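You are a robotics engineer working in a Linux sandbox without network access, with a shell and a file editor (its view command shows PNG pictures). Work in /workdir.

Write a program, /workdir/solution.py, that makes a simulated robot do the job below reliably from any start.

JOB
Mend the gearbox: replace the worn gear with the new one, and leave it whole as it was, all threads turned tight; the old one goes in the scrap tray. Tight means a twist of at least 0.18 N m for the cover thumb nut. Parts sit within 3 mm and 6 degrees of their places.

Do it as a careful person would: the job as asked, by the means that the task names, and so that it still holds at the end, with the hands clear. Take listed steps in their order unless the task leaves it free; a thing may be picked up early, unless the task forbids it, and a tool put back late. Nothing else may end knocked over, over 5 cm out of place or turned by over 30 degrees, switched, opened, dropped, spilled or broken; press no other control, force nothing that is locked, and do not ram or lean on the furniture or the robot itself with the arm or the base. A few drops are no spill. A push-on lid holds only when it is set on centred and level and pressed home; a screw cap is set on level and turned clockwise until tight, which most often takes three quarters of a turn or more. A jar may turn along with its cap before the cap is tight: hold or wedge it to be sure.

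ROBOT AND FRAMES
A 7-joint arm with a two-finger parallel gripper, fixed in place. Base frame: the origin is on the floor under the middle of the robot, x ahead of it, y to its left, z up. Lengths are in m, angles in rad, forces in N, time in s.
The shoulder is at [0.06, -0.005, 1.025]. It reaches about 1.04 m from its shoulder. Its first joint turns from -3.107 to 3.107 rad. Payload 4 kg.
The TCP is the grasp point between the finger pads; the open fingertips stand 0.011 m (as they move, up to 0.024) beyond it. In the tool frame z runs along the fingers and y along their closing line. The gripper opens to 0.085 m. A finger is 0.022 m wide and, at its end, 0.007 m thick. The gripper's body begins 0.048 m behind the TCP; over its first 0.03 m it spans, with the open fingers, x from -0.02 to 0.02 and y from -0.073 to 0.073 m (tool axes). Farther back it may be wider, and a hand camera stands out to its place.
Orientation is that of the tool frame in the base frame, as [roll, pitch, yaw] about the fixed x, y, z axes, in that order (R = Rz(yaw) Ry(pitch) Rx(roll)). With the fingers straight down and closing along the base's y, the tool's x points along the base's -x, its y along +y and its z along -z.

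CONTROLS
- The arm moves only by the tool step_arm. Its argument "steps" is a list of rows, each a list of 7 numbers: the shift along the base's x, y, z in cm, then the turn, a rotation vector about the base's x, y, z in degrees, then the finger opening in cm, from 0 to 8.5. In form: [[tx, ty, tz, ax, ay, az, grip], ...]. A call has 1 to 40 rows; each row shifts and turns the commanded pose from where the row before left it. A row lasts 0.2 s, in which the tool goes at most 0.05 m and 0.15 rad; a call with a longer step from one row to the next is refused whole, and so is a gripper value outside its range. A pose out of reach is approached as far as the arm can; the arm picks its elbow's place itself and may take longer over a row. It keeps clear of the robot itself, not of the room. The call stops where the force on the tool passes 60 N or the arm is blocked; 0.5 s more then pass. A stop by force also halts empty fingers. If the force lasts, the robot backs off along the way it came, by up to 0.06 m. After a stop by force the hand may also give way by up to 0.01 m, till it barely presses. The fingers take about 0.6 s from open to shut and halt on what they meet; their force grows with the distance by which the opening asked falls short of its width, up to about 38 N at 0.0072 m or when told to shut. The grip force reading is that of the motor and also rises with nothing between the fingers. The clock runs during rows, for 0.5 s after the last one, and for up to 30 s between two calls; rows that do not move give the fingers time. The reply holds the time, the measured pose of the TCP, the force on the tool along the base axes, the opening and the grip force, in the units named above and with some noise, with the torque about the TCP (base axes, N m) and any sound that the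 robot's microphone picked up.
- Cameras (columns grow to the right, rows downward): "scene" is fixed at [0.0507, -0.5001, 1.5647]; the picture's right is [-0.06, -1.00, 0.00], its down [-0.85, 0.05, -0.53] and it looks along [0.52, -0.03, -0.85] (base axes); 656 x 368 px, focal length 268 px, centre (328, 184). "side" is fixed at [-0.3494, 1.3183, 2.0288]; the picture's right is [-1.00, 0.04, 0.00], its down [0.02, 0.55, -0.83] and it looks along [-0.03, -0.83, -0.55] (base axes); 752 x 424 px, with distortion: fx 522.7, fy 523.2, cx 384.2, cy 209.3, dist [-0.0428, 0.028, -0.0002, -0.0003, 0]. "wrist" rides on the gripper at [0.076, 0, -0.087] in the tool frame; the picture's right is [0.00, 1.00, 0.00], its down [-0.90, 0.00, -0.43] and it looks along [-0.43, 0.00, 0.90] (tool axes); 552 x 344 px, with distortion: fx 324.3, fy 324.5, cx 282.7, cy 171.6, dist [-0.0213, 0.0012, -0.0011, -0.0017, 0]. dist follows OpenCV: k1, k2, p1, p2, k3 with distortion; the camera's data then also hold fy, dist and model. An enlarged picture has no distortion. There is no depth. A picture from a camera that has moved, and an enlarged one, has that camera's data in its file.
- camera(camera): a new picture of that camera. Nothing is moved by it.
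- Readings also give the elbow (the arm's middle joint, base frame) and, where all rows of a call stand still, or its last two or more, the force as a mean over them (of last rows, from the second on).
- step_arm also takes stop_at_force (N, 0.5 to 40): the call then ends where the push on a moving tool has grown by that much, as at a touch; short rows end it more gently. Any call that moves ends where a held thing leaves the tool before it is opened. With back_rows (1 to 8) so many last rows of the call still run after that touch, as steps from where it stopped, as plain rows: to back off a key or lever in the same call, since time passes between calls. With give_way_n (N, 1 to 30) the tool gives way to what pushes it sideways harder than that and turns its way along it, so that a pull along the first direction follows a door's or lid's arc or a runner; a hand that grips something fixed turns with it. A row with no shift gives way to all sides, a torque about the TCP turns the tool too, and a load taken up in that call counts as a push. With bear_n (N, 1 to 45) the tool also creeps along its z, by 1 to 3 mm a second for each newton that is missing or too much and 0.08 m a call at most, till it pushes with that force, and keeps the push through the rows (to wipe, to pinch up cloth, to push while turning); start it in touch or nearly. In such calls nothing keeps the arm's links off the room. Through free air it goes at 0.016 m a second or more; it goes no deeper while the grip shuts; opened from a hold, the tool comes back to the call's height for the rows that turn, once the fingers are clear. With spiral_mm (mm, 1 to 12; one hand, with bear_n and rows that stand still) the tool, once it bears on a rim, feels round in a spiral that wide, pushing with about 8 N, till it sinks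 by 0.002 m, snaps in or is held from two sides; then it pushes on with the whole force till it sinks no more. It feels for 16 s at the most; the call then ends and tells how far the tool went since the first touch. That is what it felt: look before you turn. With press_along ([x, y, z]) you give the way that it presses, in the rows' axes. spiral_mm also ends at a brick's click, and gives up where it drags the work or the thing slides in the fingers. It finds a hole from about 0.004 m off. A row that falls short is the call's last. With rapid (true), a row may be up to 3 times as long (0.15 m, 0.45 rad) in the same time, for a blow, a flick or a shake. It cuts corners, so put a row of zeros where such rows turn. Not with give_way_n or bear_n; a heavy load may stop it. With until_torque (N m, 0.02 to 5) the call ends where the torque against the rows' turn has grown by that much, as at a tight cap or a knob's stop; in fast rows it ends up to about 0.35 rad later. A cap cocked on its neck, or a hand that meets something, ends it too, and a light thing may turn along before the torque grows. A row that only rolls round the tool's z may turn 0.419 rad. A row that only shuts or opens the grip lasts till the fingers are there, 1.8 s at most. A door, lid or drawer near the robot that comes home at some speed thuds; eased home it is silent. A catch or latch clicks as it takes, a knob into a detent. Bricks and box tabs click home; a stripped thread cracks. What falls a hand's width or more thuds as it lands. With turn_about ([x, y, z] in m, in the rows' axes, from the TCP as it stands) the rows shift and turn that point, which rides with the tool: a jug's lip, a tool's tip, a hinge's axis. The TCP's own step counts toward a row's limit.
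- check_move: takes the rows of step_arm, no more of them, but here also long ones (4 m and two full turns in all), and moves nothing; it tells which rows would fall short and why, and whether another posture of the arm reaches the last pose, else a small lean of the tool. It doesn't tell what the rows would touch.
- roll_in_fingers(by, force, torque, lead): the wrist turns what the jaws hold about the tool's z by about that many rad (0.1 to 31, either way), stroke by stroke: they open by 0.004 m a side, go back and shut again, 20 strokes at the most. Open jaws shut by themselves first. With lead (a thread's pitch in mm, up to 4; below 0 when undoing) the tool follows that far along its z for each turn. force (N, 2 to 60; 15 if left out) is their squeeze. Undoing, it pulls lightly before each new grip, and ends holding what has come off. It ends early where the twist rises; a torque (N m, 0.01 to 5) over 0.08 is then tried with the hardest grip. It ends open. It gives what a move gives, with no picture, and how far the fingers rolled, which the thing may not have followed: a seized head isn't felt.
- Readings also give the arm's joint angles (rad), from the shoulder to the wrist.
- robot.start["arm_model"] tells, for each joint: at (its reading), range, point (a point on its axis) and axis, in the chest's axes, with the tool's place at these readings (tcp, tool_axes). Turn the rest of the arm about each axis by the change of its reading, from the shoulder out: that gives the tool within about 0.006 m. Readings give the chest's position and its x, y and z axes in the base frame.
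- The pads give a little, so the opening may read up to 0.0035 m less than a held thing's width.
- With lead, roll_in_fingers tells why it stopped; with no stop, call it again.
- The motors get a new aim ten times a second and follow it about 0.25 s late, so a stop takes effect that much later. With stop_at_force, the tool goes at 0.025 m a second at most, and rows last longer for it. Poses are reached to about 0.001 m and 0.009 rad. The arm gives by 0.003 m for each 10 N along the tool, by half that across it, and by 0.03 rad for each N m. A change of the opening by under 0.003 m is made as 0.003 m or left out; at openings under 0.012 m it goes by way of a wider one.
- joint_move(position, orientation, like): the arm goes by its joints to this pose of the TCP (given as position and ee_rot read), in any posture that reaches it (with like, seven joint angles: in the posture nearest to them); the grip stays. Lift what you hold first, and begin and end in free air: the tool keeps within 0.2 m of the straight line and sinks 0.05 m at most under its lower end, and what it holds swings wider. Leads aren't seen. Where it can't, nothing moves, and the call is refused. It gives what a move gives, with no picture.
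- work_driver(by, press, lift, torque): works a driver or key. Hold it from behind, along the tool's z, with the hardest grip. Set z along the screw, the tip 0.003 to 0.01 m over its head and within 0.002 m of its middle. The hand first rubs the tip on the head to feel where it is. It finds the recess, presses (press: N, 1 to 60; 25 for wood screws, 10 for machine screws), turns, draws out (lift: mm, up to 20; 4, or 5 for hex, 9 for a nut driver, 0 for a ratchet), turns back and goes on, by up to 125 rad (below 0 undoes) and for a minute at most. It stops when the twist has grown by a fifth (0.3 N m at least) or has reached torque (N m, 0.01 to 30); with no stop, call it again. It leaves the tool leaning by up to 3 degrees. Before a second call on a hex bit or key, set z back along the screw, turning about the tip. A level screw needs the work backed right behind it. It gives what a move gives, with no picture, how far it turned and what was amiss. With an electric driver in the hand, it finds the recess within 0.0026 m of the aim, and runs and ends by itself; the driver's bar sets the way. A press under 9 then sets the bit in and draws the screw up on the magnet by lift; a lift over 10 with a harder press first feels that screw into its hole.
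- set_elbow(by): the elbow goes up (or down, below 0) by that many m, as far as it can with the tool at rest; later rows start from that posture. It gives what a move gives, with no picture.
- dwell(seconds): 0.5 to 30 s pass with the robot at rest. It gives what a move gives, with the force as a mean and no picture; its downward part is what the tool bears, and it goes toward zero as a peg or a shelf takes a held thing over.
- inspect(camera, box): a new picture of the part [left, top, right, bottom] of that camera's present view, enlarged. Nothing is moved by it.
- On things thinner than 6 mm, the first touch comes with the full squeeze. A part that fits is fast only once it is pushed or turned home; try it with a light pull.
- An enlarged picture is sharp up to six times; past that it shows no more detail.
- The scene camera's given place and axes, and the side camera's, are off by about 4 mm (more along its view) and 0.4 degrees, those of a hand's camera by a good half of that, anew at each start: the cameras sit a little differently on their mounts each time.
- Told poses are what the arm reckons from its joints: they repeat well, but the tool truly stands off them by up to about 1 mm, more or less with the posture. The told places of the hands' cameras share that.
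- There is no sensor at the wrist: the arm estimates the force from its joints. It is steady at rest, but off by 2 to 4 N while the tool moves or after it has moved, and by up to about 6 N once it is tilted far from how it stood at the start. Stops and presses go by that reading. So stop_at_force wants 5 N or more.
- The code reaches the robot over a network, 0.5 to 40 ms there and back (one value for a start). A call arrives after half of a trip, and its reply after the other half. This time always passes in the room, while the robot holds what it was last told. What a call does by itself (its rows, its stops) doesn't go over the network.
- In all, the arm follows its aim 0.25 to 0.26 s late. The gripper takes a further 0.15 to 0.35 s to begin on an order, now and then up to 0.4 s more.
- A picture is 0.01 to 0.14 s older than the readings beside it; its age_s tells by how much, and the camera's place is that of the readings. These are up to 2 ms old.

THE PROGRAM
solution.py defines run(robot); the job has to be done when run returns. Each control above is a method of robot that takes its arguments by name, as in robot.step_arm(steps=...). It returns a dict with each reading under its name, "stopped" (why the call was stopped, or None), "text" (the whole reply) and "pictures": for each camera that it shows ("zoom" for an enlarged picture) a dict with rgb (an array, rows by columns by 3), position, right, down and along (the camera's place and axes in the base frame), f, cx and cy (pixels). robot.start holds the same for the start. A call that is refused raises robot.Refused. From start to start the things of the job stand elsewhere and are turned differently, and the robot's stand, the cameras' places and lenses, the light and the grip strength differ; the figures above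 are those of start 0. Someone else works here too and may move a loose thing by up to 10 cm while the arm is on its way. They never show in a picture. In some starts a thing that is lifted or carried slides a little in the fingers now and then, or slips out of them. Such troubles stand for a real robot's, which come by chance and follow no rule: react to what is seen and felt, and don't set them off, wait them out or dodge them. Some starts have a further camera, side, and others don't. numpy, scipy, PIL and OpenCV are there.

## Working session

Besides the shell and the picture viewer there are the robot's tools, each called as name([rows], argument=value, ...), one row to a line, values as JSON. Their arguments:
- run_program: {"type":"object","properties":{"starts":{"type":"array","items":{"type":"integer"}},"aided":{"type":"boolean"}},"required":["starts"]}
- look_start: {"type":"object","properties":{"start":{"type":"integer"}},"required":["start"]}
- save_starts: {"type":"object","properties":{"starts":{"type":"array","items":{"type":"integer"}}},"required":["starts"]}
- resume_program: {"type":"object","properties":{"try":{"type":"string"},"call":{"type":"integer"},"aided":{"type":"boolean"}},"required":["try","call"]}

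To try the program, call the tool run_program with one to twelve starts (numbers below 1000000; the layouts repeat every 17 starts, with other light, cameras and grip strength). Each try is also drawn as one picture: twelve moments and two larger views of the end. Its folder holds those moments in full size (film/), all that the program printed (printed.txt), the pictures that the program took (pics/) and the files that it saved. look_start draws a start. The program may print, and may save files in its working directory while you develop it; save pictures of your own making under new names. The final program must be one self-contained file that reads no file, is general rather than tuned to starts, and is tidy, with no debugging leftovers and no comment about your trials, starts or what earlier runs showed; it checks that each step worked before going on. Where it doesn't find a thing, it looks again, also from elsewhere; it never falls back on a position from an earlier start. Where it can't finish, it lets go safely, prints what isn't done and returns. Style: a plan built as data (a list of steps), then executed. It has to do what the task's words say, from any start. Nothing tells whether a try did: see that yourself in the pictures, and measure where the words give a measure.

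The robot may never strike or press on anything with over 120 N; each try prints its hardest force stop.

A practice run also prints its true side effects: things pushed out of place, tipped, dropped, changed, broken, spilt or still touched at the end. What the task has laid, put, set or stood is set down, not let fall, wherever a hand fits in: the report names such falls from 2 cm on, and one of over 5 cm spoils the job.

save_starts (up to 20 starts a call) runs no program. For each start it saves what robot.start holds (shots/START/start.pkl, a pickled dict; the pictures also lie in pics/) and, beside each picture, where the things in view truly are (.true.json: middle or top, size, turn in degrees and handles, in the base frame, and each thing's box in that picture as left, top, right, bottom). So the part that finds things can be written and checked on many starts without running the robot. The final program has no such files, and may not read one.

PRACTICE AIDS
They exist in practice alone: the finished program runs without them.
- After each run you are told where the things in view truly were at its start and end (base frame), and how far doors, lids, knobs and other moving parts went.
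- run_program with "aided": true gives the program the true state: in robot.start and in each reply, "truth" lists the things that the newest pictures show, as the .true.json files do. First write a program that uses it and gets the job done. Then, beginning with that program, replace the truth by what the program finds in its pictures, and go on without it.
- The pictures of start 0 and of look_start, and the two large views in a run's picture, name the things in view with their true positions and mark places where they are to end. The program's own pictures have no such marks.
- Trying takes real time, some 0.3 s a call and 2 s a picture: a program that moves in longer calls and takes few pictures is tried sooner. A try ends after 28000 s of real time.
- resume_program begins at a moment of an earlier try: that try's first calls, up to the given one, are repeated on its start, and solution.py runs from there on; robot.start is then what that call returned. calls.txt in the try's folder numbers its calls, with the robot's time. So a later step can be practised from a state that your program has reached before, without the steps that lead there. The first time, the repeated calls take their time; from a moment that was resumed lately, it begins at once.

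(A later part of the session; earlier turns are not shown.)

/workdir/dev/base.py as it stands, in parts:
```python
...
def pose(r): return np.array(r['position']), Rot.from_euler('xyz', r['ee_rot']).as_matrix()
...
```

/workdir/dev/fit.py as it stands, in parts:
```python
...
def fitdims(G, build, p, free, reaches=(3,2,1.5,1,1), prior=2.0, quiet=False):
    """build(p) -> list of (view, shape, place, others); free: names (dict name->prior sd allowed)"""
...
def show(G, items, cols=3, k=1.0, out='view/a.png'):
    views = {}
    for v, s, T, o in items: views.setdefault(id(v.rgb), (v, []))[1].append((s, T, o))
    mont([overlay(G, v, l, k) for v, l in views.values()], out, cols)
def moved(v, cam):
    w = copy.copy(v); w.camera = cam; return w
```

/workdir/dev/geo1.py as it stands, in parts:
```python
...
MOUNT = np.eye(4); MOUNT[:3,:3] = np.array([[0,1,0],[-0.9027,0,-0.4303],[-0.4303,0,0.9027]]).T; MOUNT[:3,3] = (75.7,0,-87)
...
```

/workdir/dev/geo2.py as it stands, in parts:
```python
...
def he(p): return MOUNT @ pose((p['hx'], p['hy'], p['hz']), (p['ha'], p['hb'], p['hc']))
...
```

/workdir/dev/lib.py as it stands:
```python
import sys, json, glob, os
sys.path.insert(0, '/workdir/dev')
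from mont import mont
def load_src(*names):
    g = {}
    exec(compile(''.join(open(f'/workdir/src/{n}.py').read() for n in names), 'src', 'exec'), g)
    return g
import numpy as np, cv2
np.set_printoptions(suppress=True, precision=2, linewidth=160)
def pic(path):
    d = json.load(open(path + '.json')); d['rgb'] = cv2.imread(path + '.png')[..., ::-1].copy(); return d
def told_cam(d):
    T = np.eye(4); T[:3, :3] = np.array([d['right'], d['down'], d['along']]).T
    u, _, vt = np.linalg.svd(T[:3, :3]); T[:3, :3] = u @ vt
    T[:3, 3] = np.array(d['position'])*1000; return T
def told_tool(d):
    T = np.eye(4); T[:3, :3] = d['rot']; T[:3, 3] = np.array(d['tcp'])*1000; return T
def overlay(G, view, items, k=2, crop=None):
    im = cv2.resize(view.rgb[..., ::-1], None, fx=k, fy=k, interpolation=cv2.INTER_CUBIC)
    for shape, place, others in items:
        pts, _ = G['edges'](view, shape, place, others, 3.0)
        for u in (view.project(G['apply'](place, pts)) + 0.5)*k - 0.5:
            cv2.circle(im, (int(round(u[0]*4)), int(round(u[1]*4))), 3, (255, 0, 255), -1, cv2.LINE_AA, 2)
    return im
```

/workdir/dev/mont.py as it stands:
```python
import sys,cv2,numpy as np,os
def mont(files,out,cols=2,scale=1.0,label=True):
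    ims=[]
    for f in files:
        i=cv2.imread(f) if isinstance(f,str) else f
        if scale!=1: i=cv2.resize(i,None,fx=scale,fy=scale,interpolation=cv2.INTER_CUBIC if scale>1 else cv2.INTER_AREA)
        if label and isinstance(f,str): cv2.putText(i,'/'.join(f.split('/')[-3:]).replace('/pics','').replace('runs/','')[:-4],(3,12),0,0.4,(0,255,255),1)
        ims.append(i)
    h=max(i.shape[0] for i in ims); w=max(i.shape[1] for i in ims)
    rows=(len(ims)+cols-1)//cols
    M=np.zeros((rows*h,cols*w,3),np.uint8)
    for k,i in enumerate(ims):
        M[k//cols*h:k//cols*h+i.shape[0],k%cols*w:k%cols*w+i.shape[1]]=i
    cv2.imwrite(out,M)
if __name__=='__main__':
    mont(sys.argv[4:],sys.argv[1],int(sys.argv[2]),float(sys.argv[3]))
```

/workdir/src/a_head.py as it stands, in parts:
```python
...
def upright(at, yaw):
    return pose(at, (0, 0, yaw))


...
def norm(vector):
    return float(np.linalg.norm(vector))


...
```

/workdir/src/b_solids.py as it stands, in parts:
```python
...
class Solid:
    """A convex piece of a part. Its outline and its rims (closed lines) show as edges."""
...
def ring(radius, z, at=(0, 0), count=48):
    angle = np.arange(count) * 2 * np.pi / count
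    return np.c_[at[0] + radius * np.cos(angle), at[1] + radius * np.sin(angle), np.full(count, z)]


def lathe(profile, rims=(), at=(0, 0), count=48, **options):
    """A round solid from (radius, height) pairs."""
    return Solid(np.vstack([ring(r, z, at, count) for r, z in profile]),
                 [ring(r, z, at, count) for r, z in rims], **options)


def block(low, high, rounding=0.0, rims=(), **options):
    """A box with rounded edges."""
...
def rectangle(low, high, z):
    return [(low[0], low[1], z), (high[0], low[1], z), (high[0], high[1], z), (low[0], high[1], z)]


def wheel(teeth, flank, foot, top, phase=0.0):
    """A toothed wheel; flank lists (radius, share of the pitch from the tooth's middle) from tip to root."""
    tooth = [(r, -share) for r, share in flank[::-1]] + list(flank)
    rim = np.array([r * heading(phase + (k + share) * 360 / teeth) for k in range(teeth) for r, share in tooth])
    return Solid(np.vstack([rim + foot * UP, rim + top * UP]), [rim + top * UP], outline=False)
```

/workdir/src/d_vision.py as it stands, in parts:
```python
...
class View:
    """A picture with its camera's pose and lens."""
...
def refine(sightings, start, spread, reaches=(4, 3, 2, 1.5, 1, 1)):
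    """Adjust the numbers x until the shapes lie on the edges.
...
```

View /workdir/view/a.png

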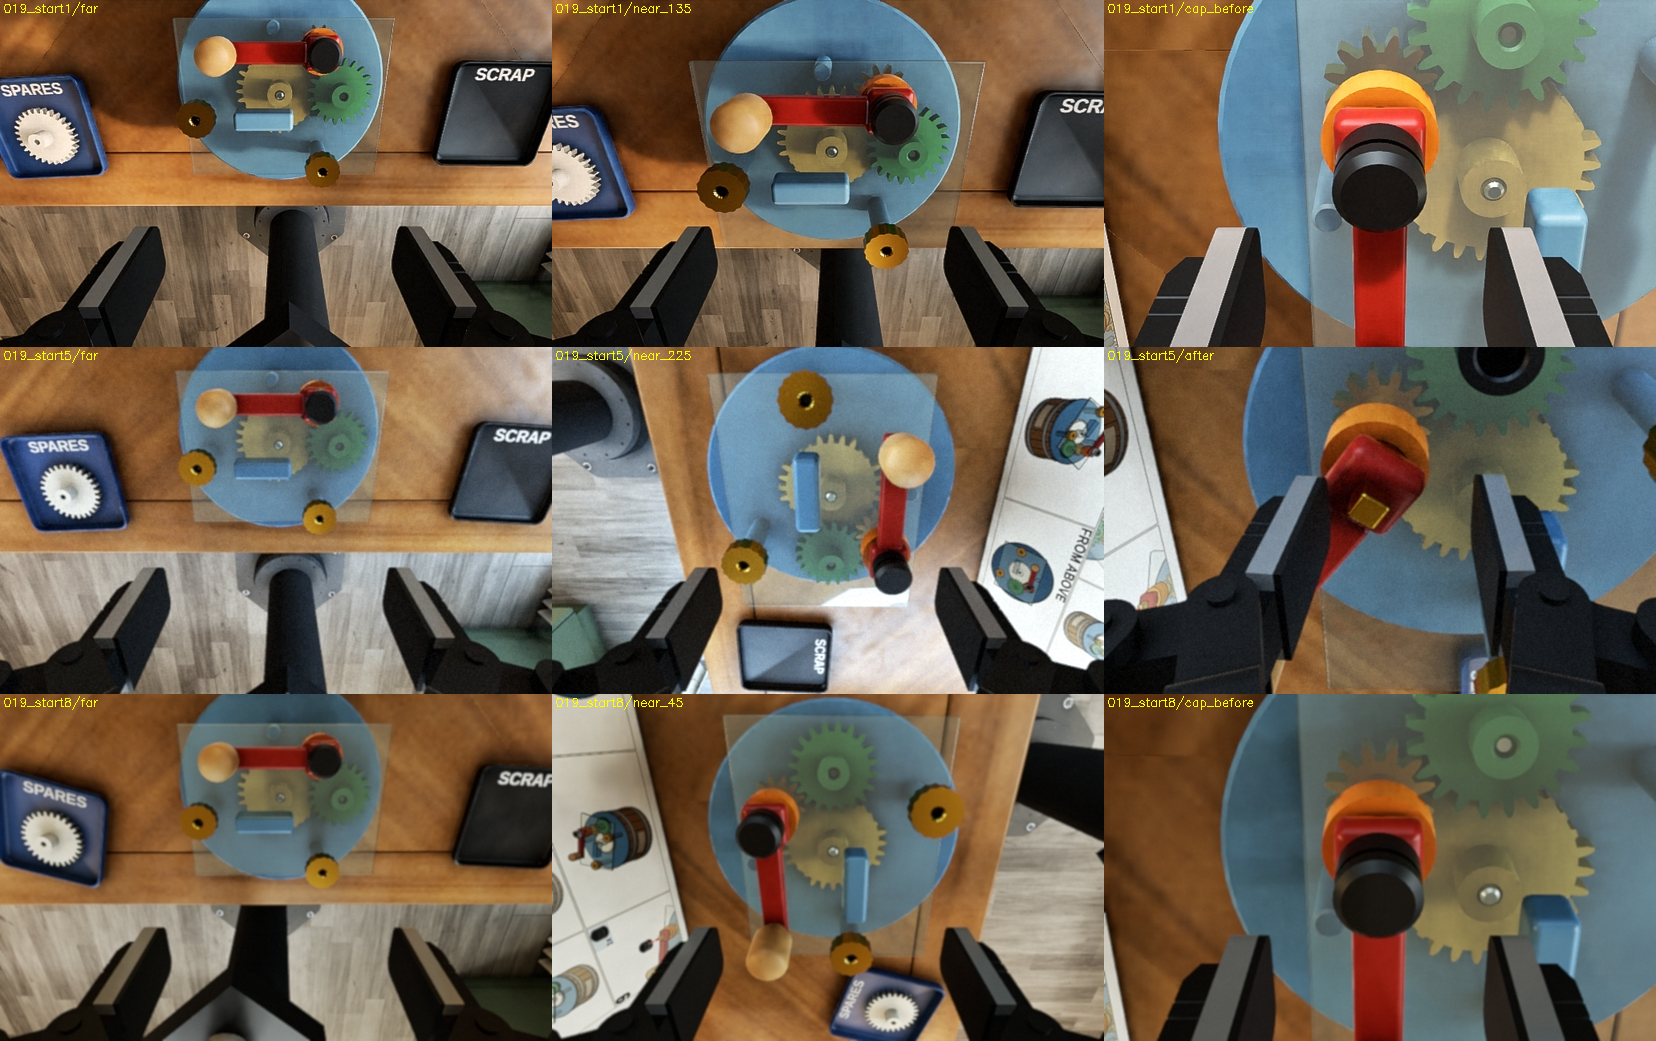

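```bash
cd /workdir; cat > dev/geo3.py <<'EOF'
from fit import *
G = load_src('a_head', 'b_solids', 'd_vision'); globals().update(G)
from geo1 import MOUNT
from geo2 import he
p = json.load(open('dev/p_churn.json'))
p.update(tip=-33.0, L=57.15, c=4.9, hw=11, th=7, gap=0, ln=37.5)
def pads(p, opening):
    half = opening/2 + p['gap']
    tip = p['tip'] + math.sqrt(p['L']**2 - (opening/2 - p['c'])**2)
    S = []
    for s in (-1, 1):
        face = [(p['hw'], s*half, tip - p['ln']), (p['hw'], s*half, tip), (p['hw'], s*(half + p['th']), tip), (p['hw'], s*(half + p['th']), tip - p['ln'])]
        S.append(Solid(np.vstack([face, np.array(face)*(-1, 1, 1)]), [face], outline=False))
    return S
if __name__ == '__main__':
    names = ['014_start0/bare_135', '014_start0/bare_45', '019_start1/near_135'][:2] + ['005_start0/cap_before', '005_start0/cap_hand', '005_start0/collar_before', '014_start0/worn_hand', '014_start0/green_before', '009_start0/nutA_hand', '012_start0/cover_hand']
    ds = [pic('runs/' + n) for n in names]
    vs = [View(d, np.eye(4)) for d in ds]
    print([d['opening'] for d in ds])
    def build(p): return [(moved(v, he(p)), pads(p, d['opening']*1000), np.eye(4), []) for v, d in zip(vs, ds)]
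    show(G, build(p), 3, 1)
EOF
python dev/geo3.py
```

```text
[0.0851, 0.0851, 0.0397, 0.0208, 0.0464, 0.0198, 0.0326, 0.0, 0.0141]
```

View /workdir/view/a.png

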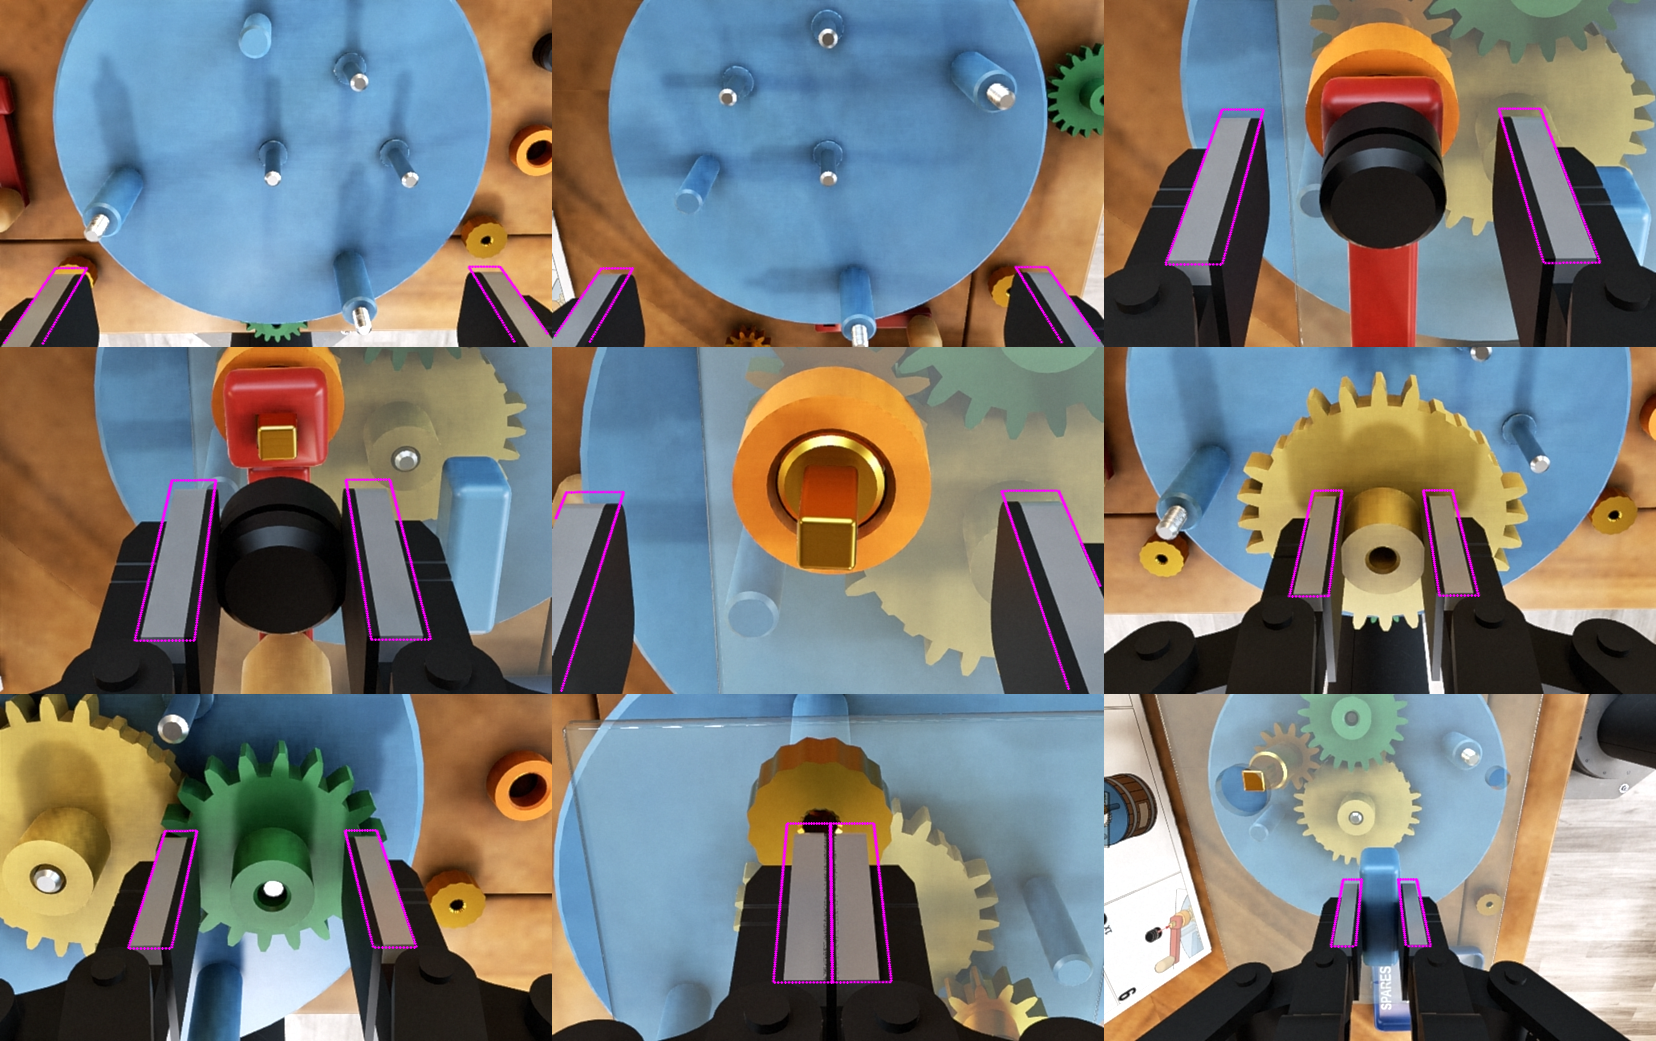

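```bash
cd /workdir; cat > dev/geo3.py <<'EOF'
from fit import *
G = load_src('a_head', 'b_solids', 'd_vision'); globals().update(G)
from geo1 import MOUNT
from geo2 import he
p = json.load(open('dev/p_churn.json'))
p.update(tip=-36.0, L=57.15, c=4.9, hw=11, th=5, gap=1.3, top=-70.5)
def pads(p, opening):
    half = opening/2 + p['gap']
    z = math.sqrt(p['L']**2 - (opening/2 - p['c'])**2)
    S = []
    for s in (-1, 1):
        face = [(p['hw'], s*half, z + p['top']), (p['hw'], s*half, z + p['tip']), (p['hw'], s*(half + p['th']), z + p['tip']), (p['hw'], s*(half + p['th']), z + p['top'])]
        S.append(Solid(np.vstack([face, np.array(face)*(-1, 1, 1)]), [face], outline=False))
    return S
if __name__ == '__main__':
    names = ['014_start0/bare_135', '014_start0/bare_45', '004_start0/cal_90', '005_start0/cap_before', '005_start0/crank_before', '005_start0/collar_before', '014_start0/worn_before', '014_start0/green_before', '014_start0/pinion_before', '009_start0/nutA_hand', '006_start0/nut_before', '014_start0/new_tray']
    ds = [pic('runs/' + n) for n in names]
    vs = [View(d, np.eye(4)) for d in ds]
    print([d['opening'] for d in ds])
    def build(p): return [(moved(v, he(p)), pads(p, d['opening']*1000), np.eye(4), []) for v, d in zip(vs, ds)]
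    p = fitdims(G, build, p, dict(tip=2, top=2, th=1, gap=1, hw=1, c=2), (4, 3, 2, 1.5, 1, 1))
    p = fitdims(G, build, p, dict(tip=2, top=2, th=1, gap=1, hw=1, c=2, hy=1, hc=.2), (1.5, 1, 1))
    json.dump(p, open('dev/p_pads.json', 'w'))
    show(G, build(p), 3, 1)
    for v, d in zip(vs, ds):
        S = pads(p, d['opening']*1000)
        x, m = refine(lambda x: [(moved(v, he(p)), S, pose(x[:3]), [])], [0,0,0], [2,2,2], (2,1.5,1,1)); print(d['opening'], x, round(m, 2))
EOF
python dev/geo3.py
```

```text
[0.0851, 0.0851, 0.0851, 0.0397, 0.04, 0.0464, 0.0317, 0.0326, 0.0304, 0.0, 0.0397, 0.0851]
match 0.77 tip=-36.91±0.19 top=-70.77±0.13 th=5.13±0.03 gap=1.49±0.04 hw=11.62±0.10 c=5.95±0.24
match 0.79 tip=-36.65±0.39 top=-70.57±0.35 th=5.14±0.03 gap=1.57±0.04 hw=11.50±0.66 c=5.77±0.27 hy=0.44±0.72 hc=0.03±0.02
0.0851 [0.09 0.11 0.16] 0.92
0.0851 [ 0.1   0.11 -0.11] 0.95
0.0851 [ 0.12  0.12 -0.18] 0.92
0.0397 [ 0.02 -0.02 -0.04] 0.93
0.04 [-0.18 -0.03  0.32] 0.91
0.0464 [ 0.05 -0.02 -0.22] 0.9
0.0317 [ 0.17 -0.03 -0.09] 0.96
0.0326 [ 0.23 -0.01 -0.2 ] 0.97
0.0304 [-0.3  -0.03  0.43] 0.96
0.0 [ 0.32  0.04 -0.38] 0.16
0.0397 [ 0.03 -0.03  0.14] 0.93
0.0851 [0. 0. 0.] 0.0
```

View /workdir/view/a.png

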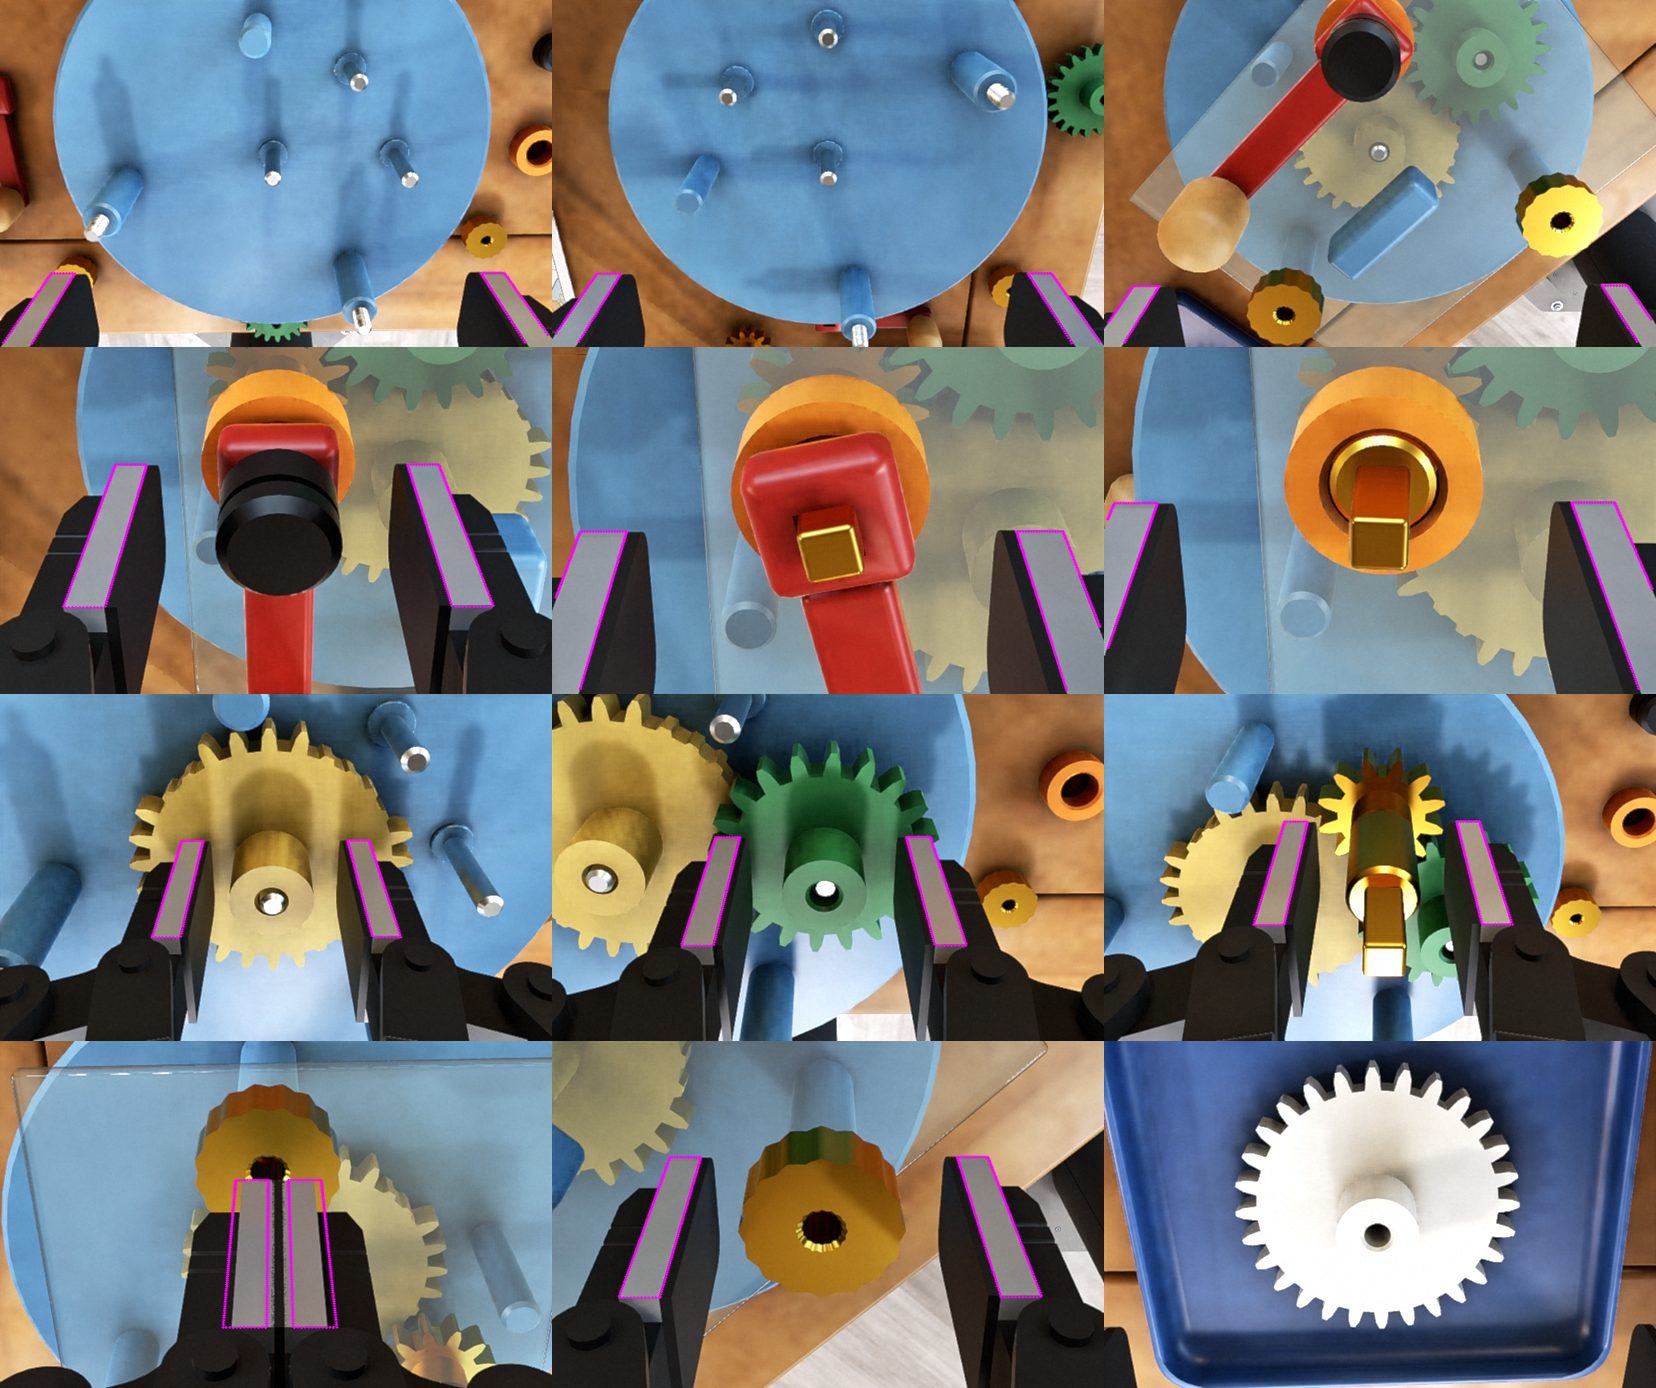

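```bash
cd /workdir; python dev/mont.py view/a.png 3 1 runs/006_start0/{cap,crank,collar}_table.png runs/009_start0/nut_table.png runs/014_start0/{pinion,green,worn}_table.png runs/014_start0/cover_table.png runs/018_start0/{crank_hand,done}.png runs/016_start0/cover_hand.png runs/017_start0/nut_hand.png
```

```text
(no output)
```

View /workdir/view/a.png

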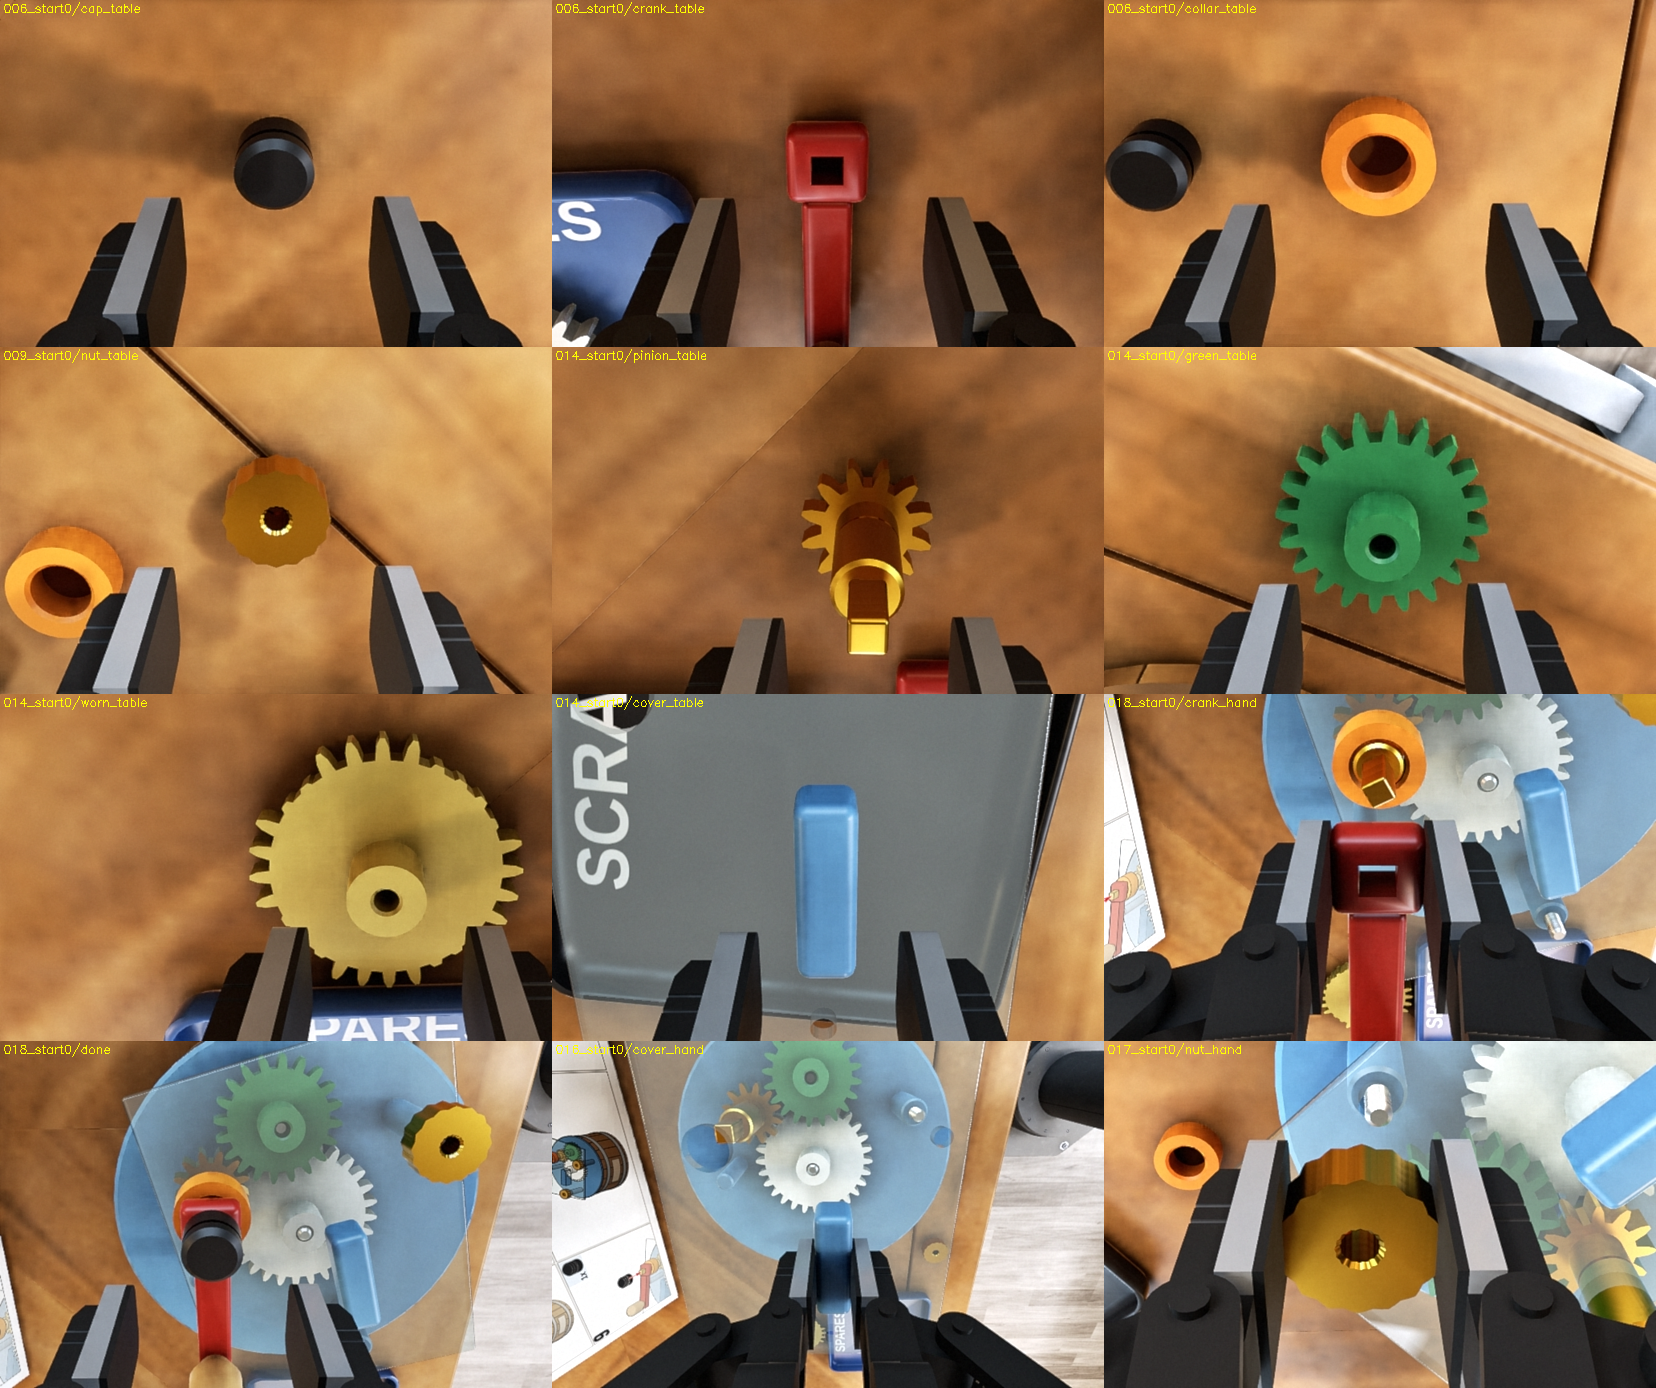

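```bash
cd /workdir; ls runs/003_start0/pics/; python dev/mont.py view/b.png 2 1.4 runs/003_start0/pics/01[5-8]*.png
```

```text
000_scene.json
000_scene.png
000_side.json
000_side.png
000_wrist.json
000_wrist.png
002_wrist.json
002_wrist.png
003_zoom.json
003_zoom.png
004_zoom.json
004_zoom.png
005_zoom.json
005_zoom.png
006_zoom.json
006_zoom.png
007_zoom.json
007_zoom.png
008_zoom.json
008_zoom.png
009_zoom.json
009_zoom.png
010_zoom.json
010_zoom.png
011_zoom.json
011_zoom.png
015_wrist.json
015_wrist.png
016_zoom.json
016_zoom.png
017_zoom.json
017_zoom.png
018_zoom.json
018_zoom.png
```

View /workdir/view/b.png

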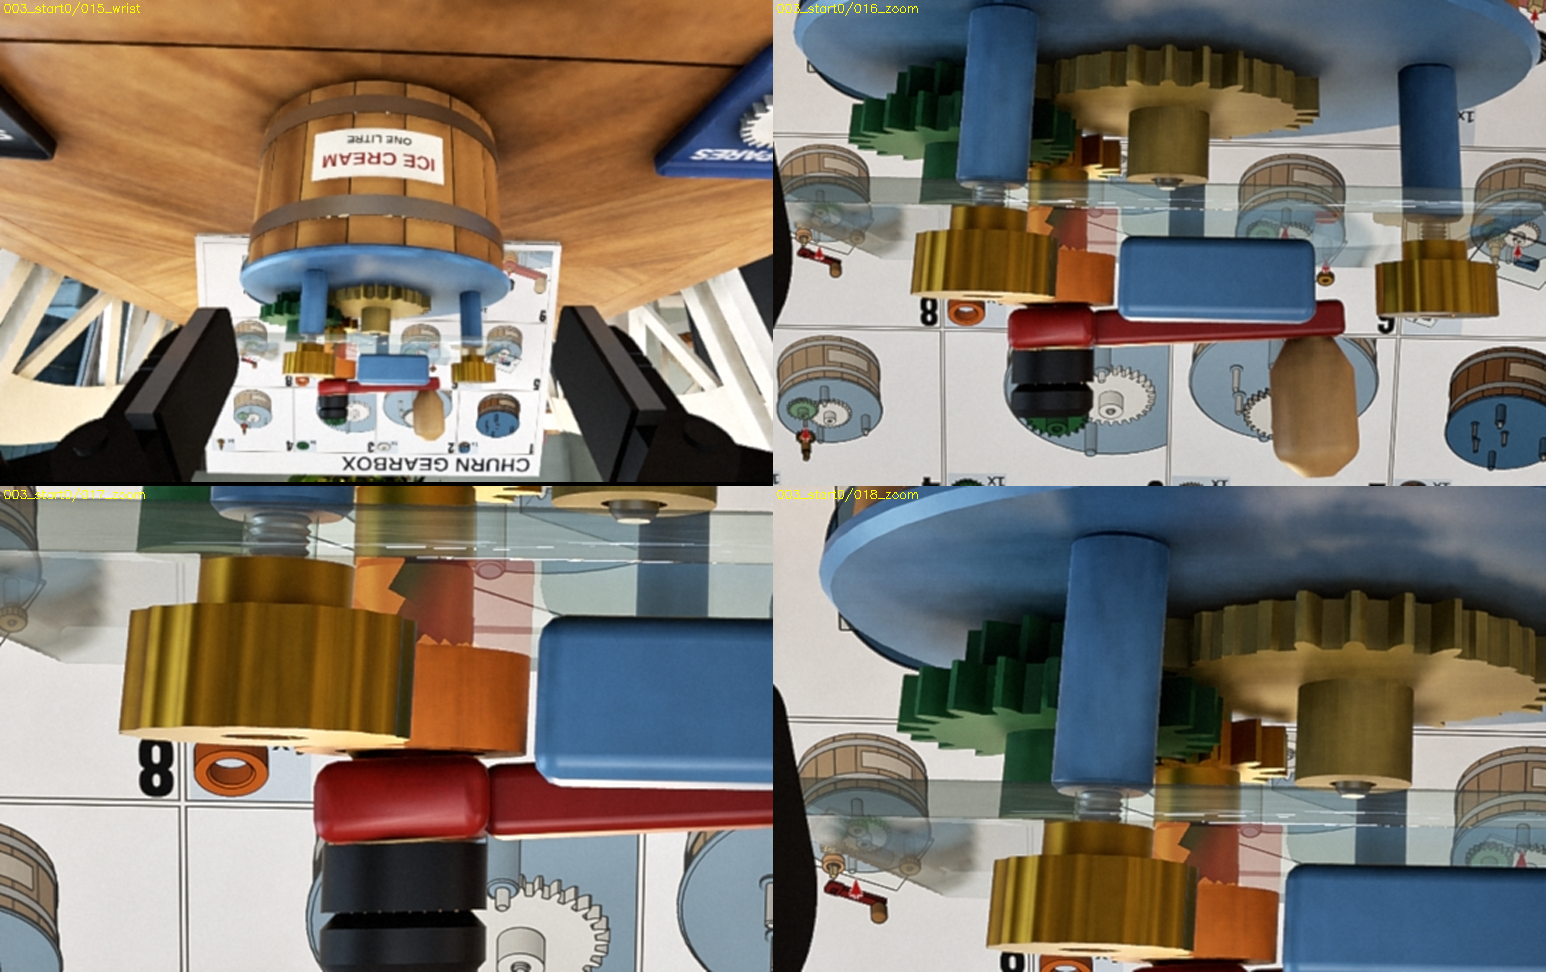

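```bash
cd /workdir; cat > dev/geo4.py <<'EOF'
from fit import *
G = load_src('a_head', 'b_solids', 'd_vision'); globals().update(G)
from geo1 import MOUNT
from geo2 import he, churn
from geo3 import pads
p = json.load(open('dev/p_pads.json'))
def flank(p, n):
    r = 1.25*n
    return [(r + p['tipr'], p['tips']), (r + p['midr'], p['mids']), (r + p['rootr'], p['roots'])]
p.update(tipr=2.0, tips=0.09, midr=-0.3, mids=0.21, rootr=-3.0, roots=0.25,
  bigt=8, bigh=24, bigr=10, bore=3.6, bigph=0, grlo=10, grhi=18, grh=31, grr=9, grph=0, grph2=0,
  pilo=10, pihi=18, pish=51, pir=8, pitop=69, pisq=4, piph=15,
  nutr=13.3, nutn=7.5, nutlo=5, nuth=16, nutb=3.8, colr=15, colh=12, colb=9.5, 
  capr=10.5, capr2=10.3, caph=16.5, capc=2, capcr=2, capg=9,
  hub=11, hubh=11, hubr=2.5, armw=7, armlo=1.5, armhi=9.5, arml=76, hx0=68, hr=9, hlo=9.5, htop=45, hc1=7, hc2=5, hr2=4, hole=4.3,
  cx0=-73, cx1=81, cy0=-63.5, cy1=56.5, tx0=-35.5, tx1=4.5, ty0=-20, ty1=-6, tabh=23, tabr=2.5, hA=4.5, hP=9.5)
def big(p): return [wheel(28, flank(p, 28), 0, p['bigt'], p['bigph']), lathe([(p['bigr'], p['bigt']), (p['bigr'], p['bigh'])], [(p['bigr'], p['bigh']), (p['bore'], p['bigh'])])]
def green(p): return [wheel(12, flank(p, 12), 0, p['grlo'], p['grph2']), wheel(20, flank(p, 20), p['grlo'], p['grhi'], p['grph']), lathe([(p['grr'], p['grhi']), (p['grr'], p['grh'])], [(p['grr'], p['grh']), (p['bore'], p['grh'])])]
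def pinion(p): 
    q = p['pisq']
    return [lathe([(p['pir'], 0), (p['pir'], p['pilo'])]), wheel(12, flank(p, 12), p['pilo'], p['pihi'], p['piph']), lathe([(p['pir'], p['pihi']), (p['pir'], p['pish']-1), (p['pir']-1, p['pish'])], [(p['pir'], p['pish']-1)]), block((-q,-q,p['pish']), (q,q,p['pitop']), 0.6)]
def nut(p): return [lathe([(p['nutn'], 0), (p['nutn'], p['nutlo'])]), lathe([(p['nutr'], p['nutlo']), (p['nutr'], p['nuth'])], [(p['nutr'], p['nuth']), (p['nutb'], p['nuth'])])]
def collar(p): return [lathe([(p['colr'], 0), (p['colr'], p['colh'])], [(p['colr'], p['colh']), (p['colb'], p['colh'])])]
def cap(p): return [lathe([(p['capr2'], 0), (p['capr'], p['caph']-p['capc']), (p['capr']-p['capcr'], p['caph'])], [(p['capr']-p['capcr'], p['caph'])])]
def crank(p):
    h, q = p['hub'], p['hole']
    return [block((-h,-h,0), (h,h,p['hubh']), p['hubr'], rims=[rectangle((-q,-q), (q,q), p['hubh'])]), block((-p['arml'], -p['armw'], p['armlo']), (-h, p['armw'], p['armhi']), 1.5),
            lathe([(p['hr']-4, p['hlo']), (p['hr'], p['hlo']+p['hc1']), (p['hr'], p['htop']-p['hc2']), (p['hr2'], p['htop'])], at=(-p['hx0'], 0), count=24)]
def cover(p):
    return [block((p['cx0'], p['cy0'], 0), (p['cx1'], p['cy1'], 5), rims=[ring(p['hA'], 5, (p['ax'], p['ay'])), ring(p['hA'], 5, (p['bx'], p['by'])), ring(p['hP'], 5, (p['px'], p['py']))], clear=True),
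            block((p['tx0'], p['ty0'], 5), (p['tx1'], p['ty1'], p['tabh']), p['tabr'])]
def hand(opening):
    z = math.sqrt(57.15**2 - (opening/2 - 5.8)**2); h = opening/2
    S = []
    for s in (-1, 1):
        S.append(block((-12, min(s*(h-0.3), s*(h+7)), z - 90), (12, max(s*(h-0.3), s*(h+7)), z - 34.5)))
        S.append(block((-12, min(s*(h+6), s*(h+15)), z - 90), (12, max(s*(h+6), s*(h+15)), z - 44)))
        S.append(block((-16, min(s*(h+4), s*(h+40)), z - 110), (16, max(s*(h+4), s*(h+40)), z - 66)))
    return S
def truth(d, name, near=None):
    t = [x for x in d['truth'] if name in x['name']]
    if near is not None: t.sort(key=lambda x: norm(np.array(x['centre'][:2])*1000 - near[:2]))
    return t[0]
def view(d, p):
    v = View(d, told_cam(d) @ inv(MOUNT) @ he(p))
    v.hand = [(hand(d.get('opening', 0.085)*1000), told_cam(d) @ inv(MOUNT))]
    return v
if __name__ == '__main__':
    items = []
    for n, f, nm, h in [('006_start0/cap_table', cap, 'cap', 0), ('006_start0/crank_table', crank, 'crank', 0), ('006_start0/collar_table', collar, 'collar', 0), ('009_start0/nut_table', nut, 'nut', 0), ('014_start0/pinion_table', pinion, 'pinion', 0), ('014_start0/green_table', green, 'green', 0), ('014_start0/worn_table', big, 'worn', 0), ('014_start0/new_tray', big, 'new', 0), ('014_start0/cover_table', cover, 'clear', 0)]:
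        d = pic('runs/' + n); v = view(d, p); t = truth(d, nm, np.array(d['tcp'])*1000); S = f(p)
        c = np.vstack([s.corners for s in S]); mid = (c.max(0) + c.min(0))/2; mid[2] = 0
        T0 = upright((t['centre'][0]*1000, t['centre'][1]*1000, t['foot_top_z'][0]*1000), t['yaw']) @ pose(-mid)
        x, m = refine(lambda x: [(v, S, T0 @ upright((x[0], x[1], 0), x[2]), [])], [0,0,0], [2,2,.01], (6,4,3,2,1.5,1))
        print(n, x, round(m, 2), t['size'], t['yaw'], t['tilt'], t['foot_top_z'])
        items.append((v, S, T0 @ upright((x[0], x[1], 0), x[2]), []))
    show(G, items, 3, 1)
EOF
python dev/geo4.py
```

```text
006_start0/cap_table [-0.88 -0.3   0.  ] 0.81 [0.021, 0.021, 0.016] -134.0 0 [0.748, 0.764]
006_start0/crank_table [0.29 1.15 0.  ] 0.72 [0.088, 0.022, 0.043] -46.0 1 [0.747, 0.791]
006_start0/collar_table [-0.89  0.22 -0.  ] 0.82 [0.03, 0.03, 0.012] -131.0 0 [0.748, 0.76]
009_start0/nut_table [ 0.07  1.1  -0.  ] 0.67 [0.027, 0.027, 0.016] 0.0 0 [0.748, 0.764]
014_start0/pinion_table [-0.88  0.49 -0.  ] 0.81 [0.033, 0.033, 0.07] -136.0 0 [0.748, 0.817]
014_start0/green_table [ 0.97 -0.48  0.  ] 0.39 [0.054, 0.054, 0.031] 71.0 0 [0.748, 0.779]
014_start0/worn_table [-1.21 -0.27  0.  ] 0.67 [0.074, 0.074, 0.024] -134.0 0 [0.748, 0.772]
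014_start0/new_tray [-0.78 -0.28  0.  ] 0.55 [0.074, 0.074, 0.024] -134.0 0 [0.752, 0.776]
014_start0/cover_table [0.6 0.  0. ] 0.63 [0.154, 0.12, 0.023] -135.0 0 [0.764, 0.787]
```

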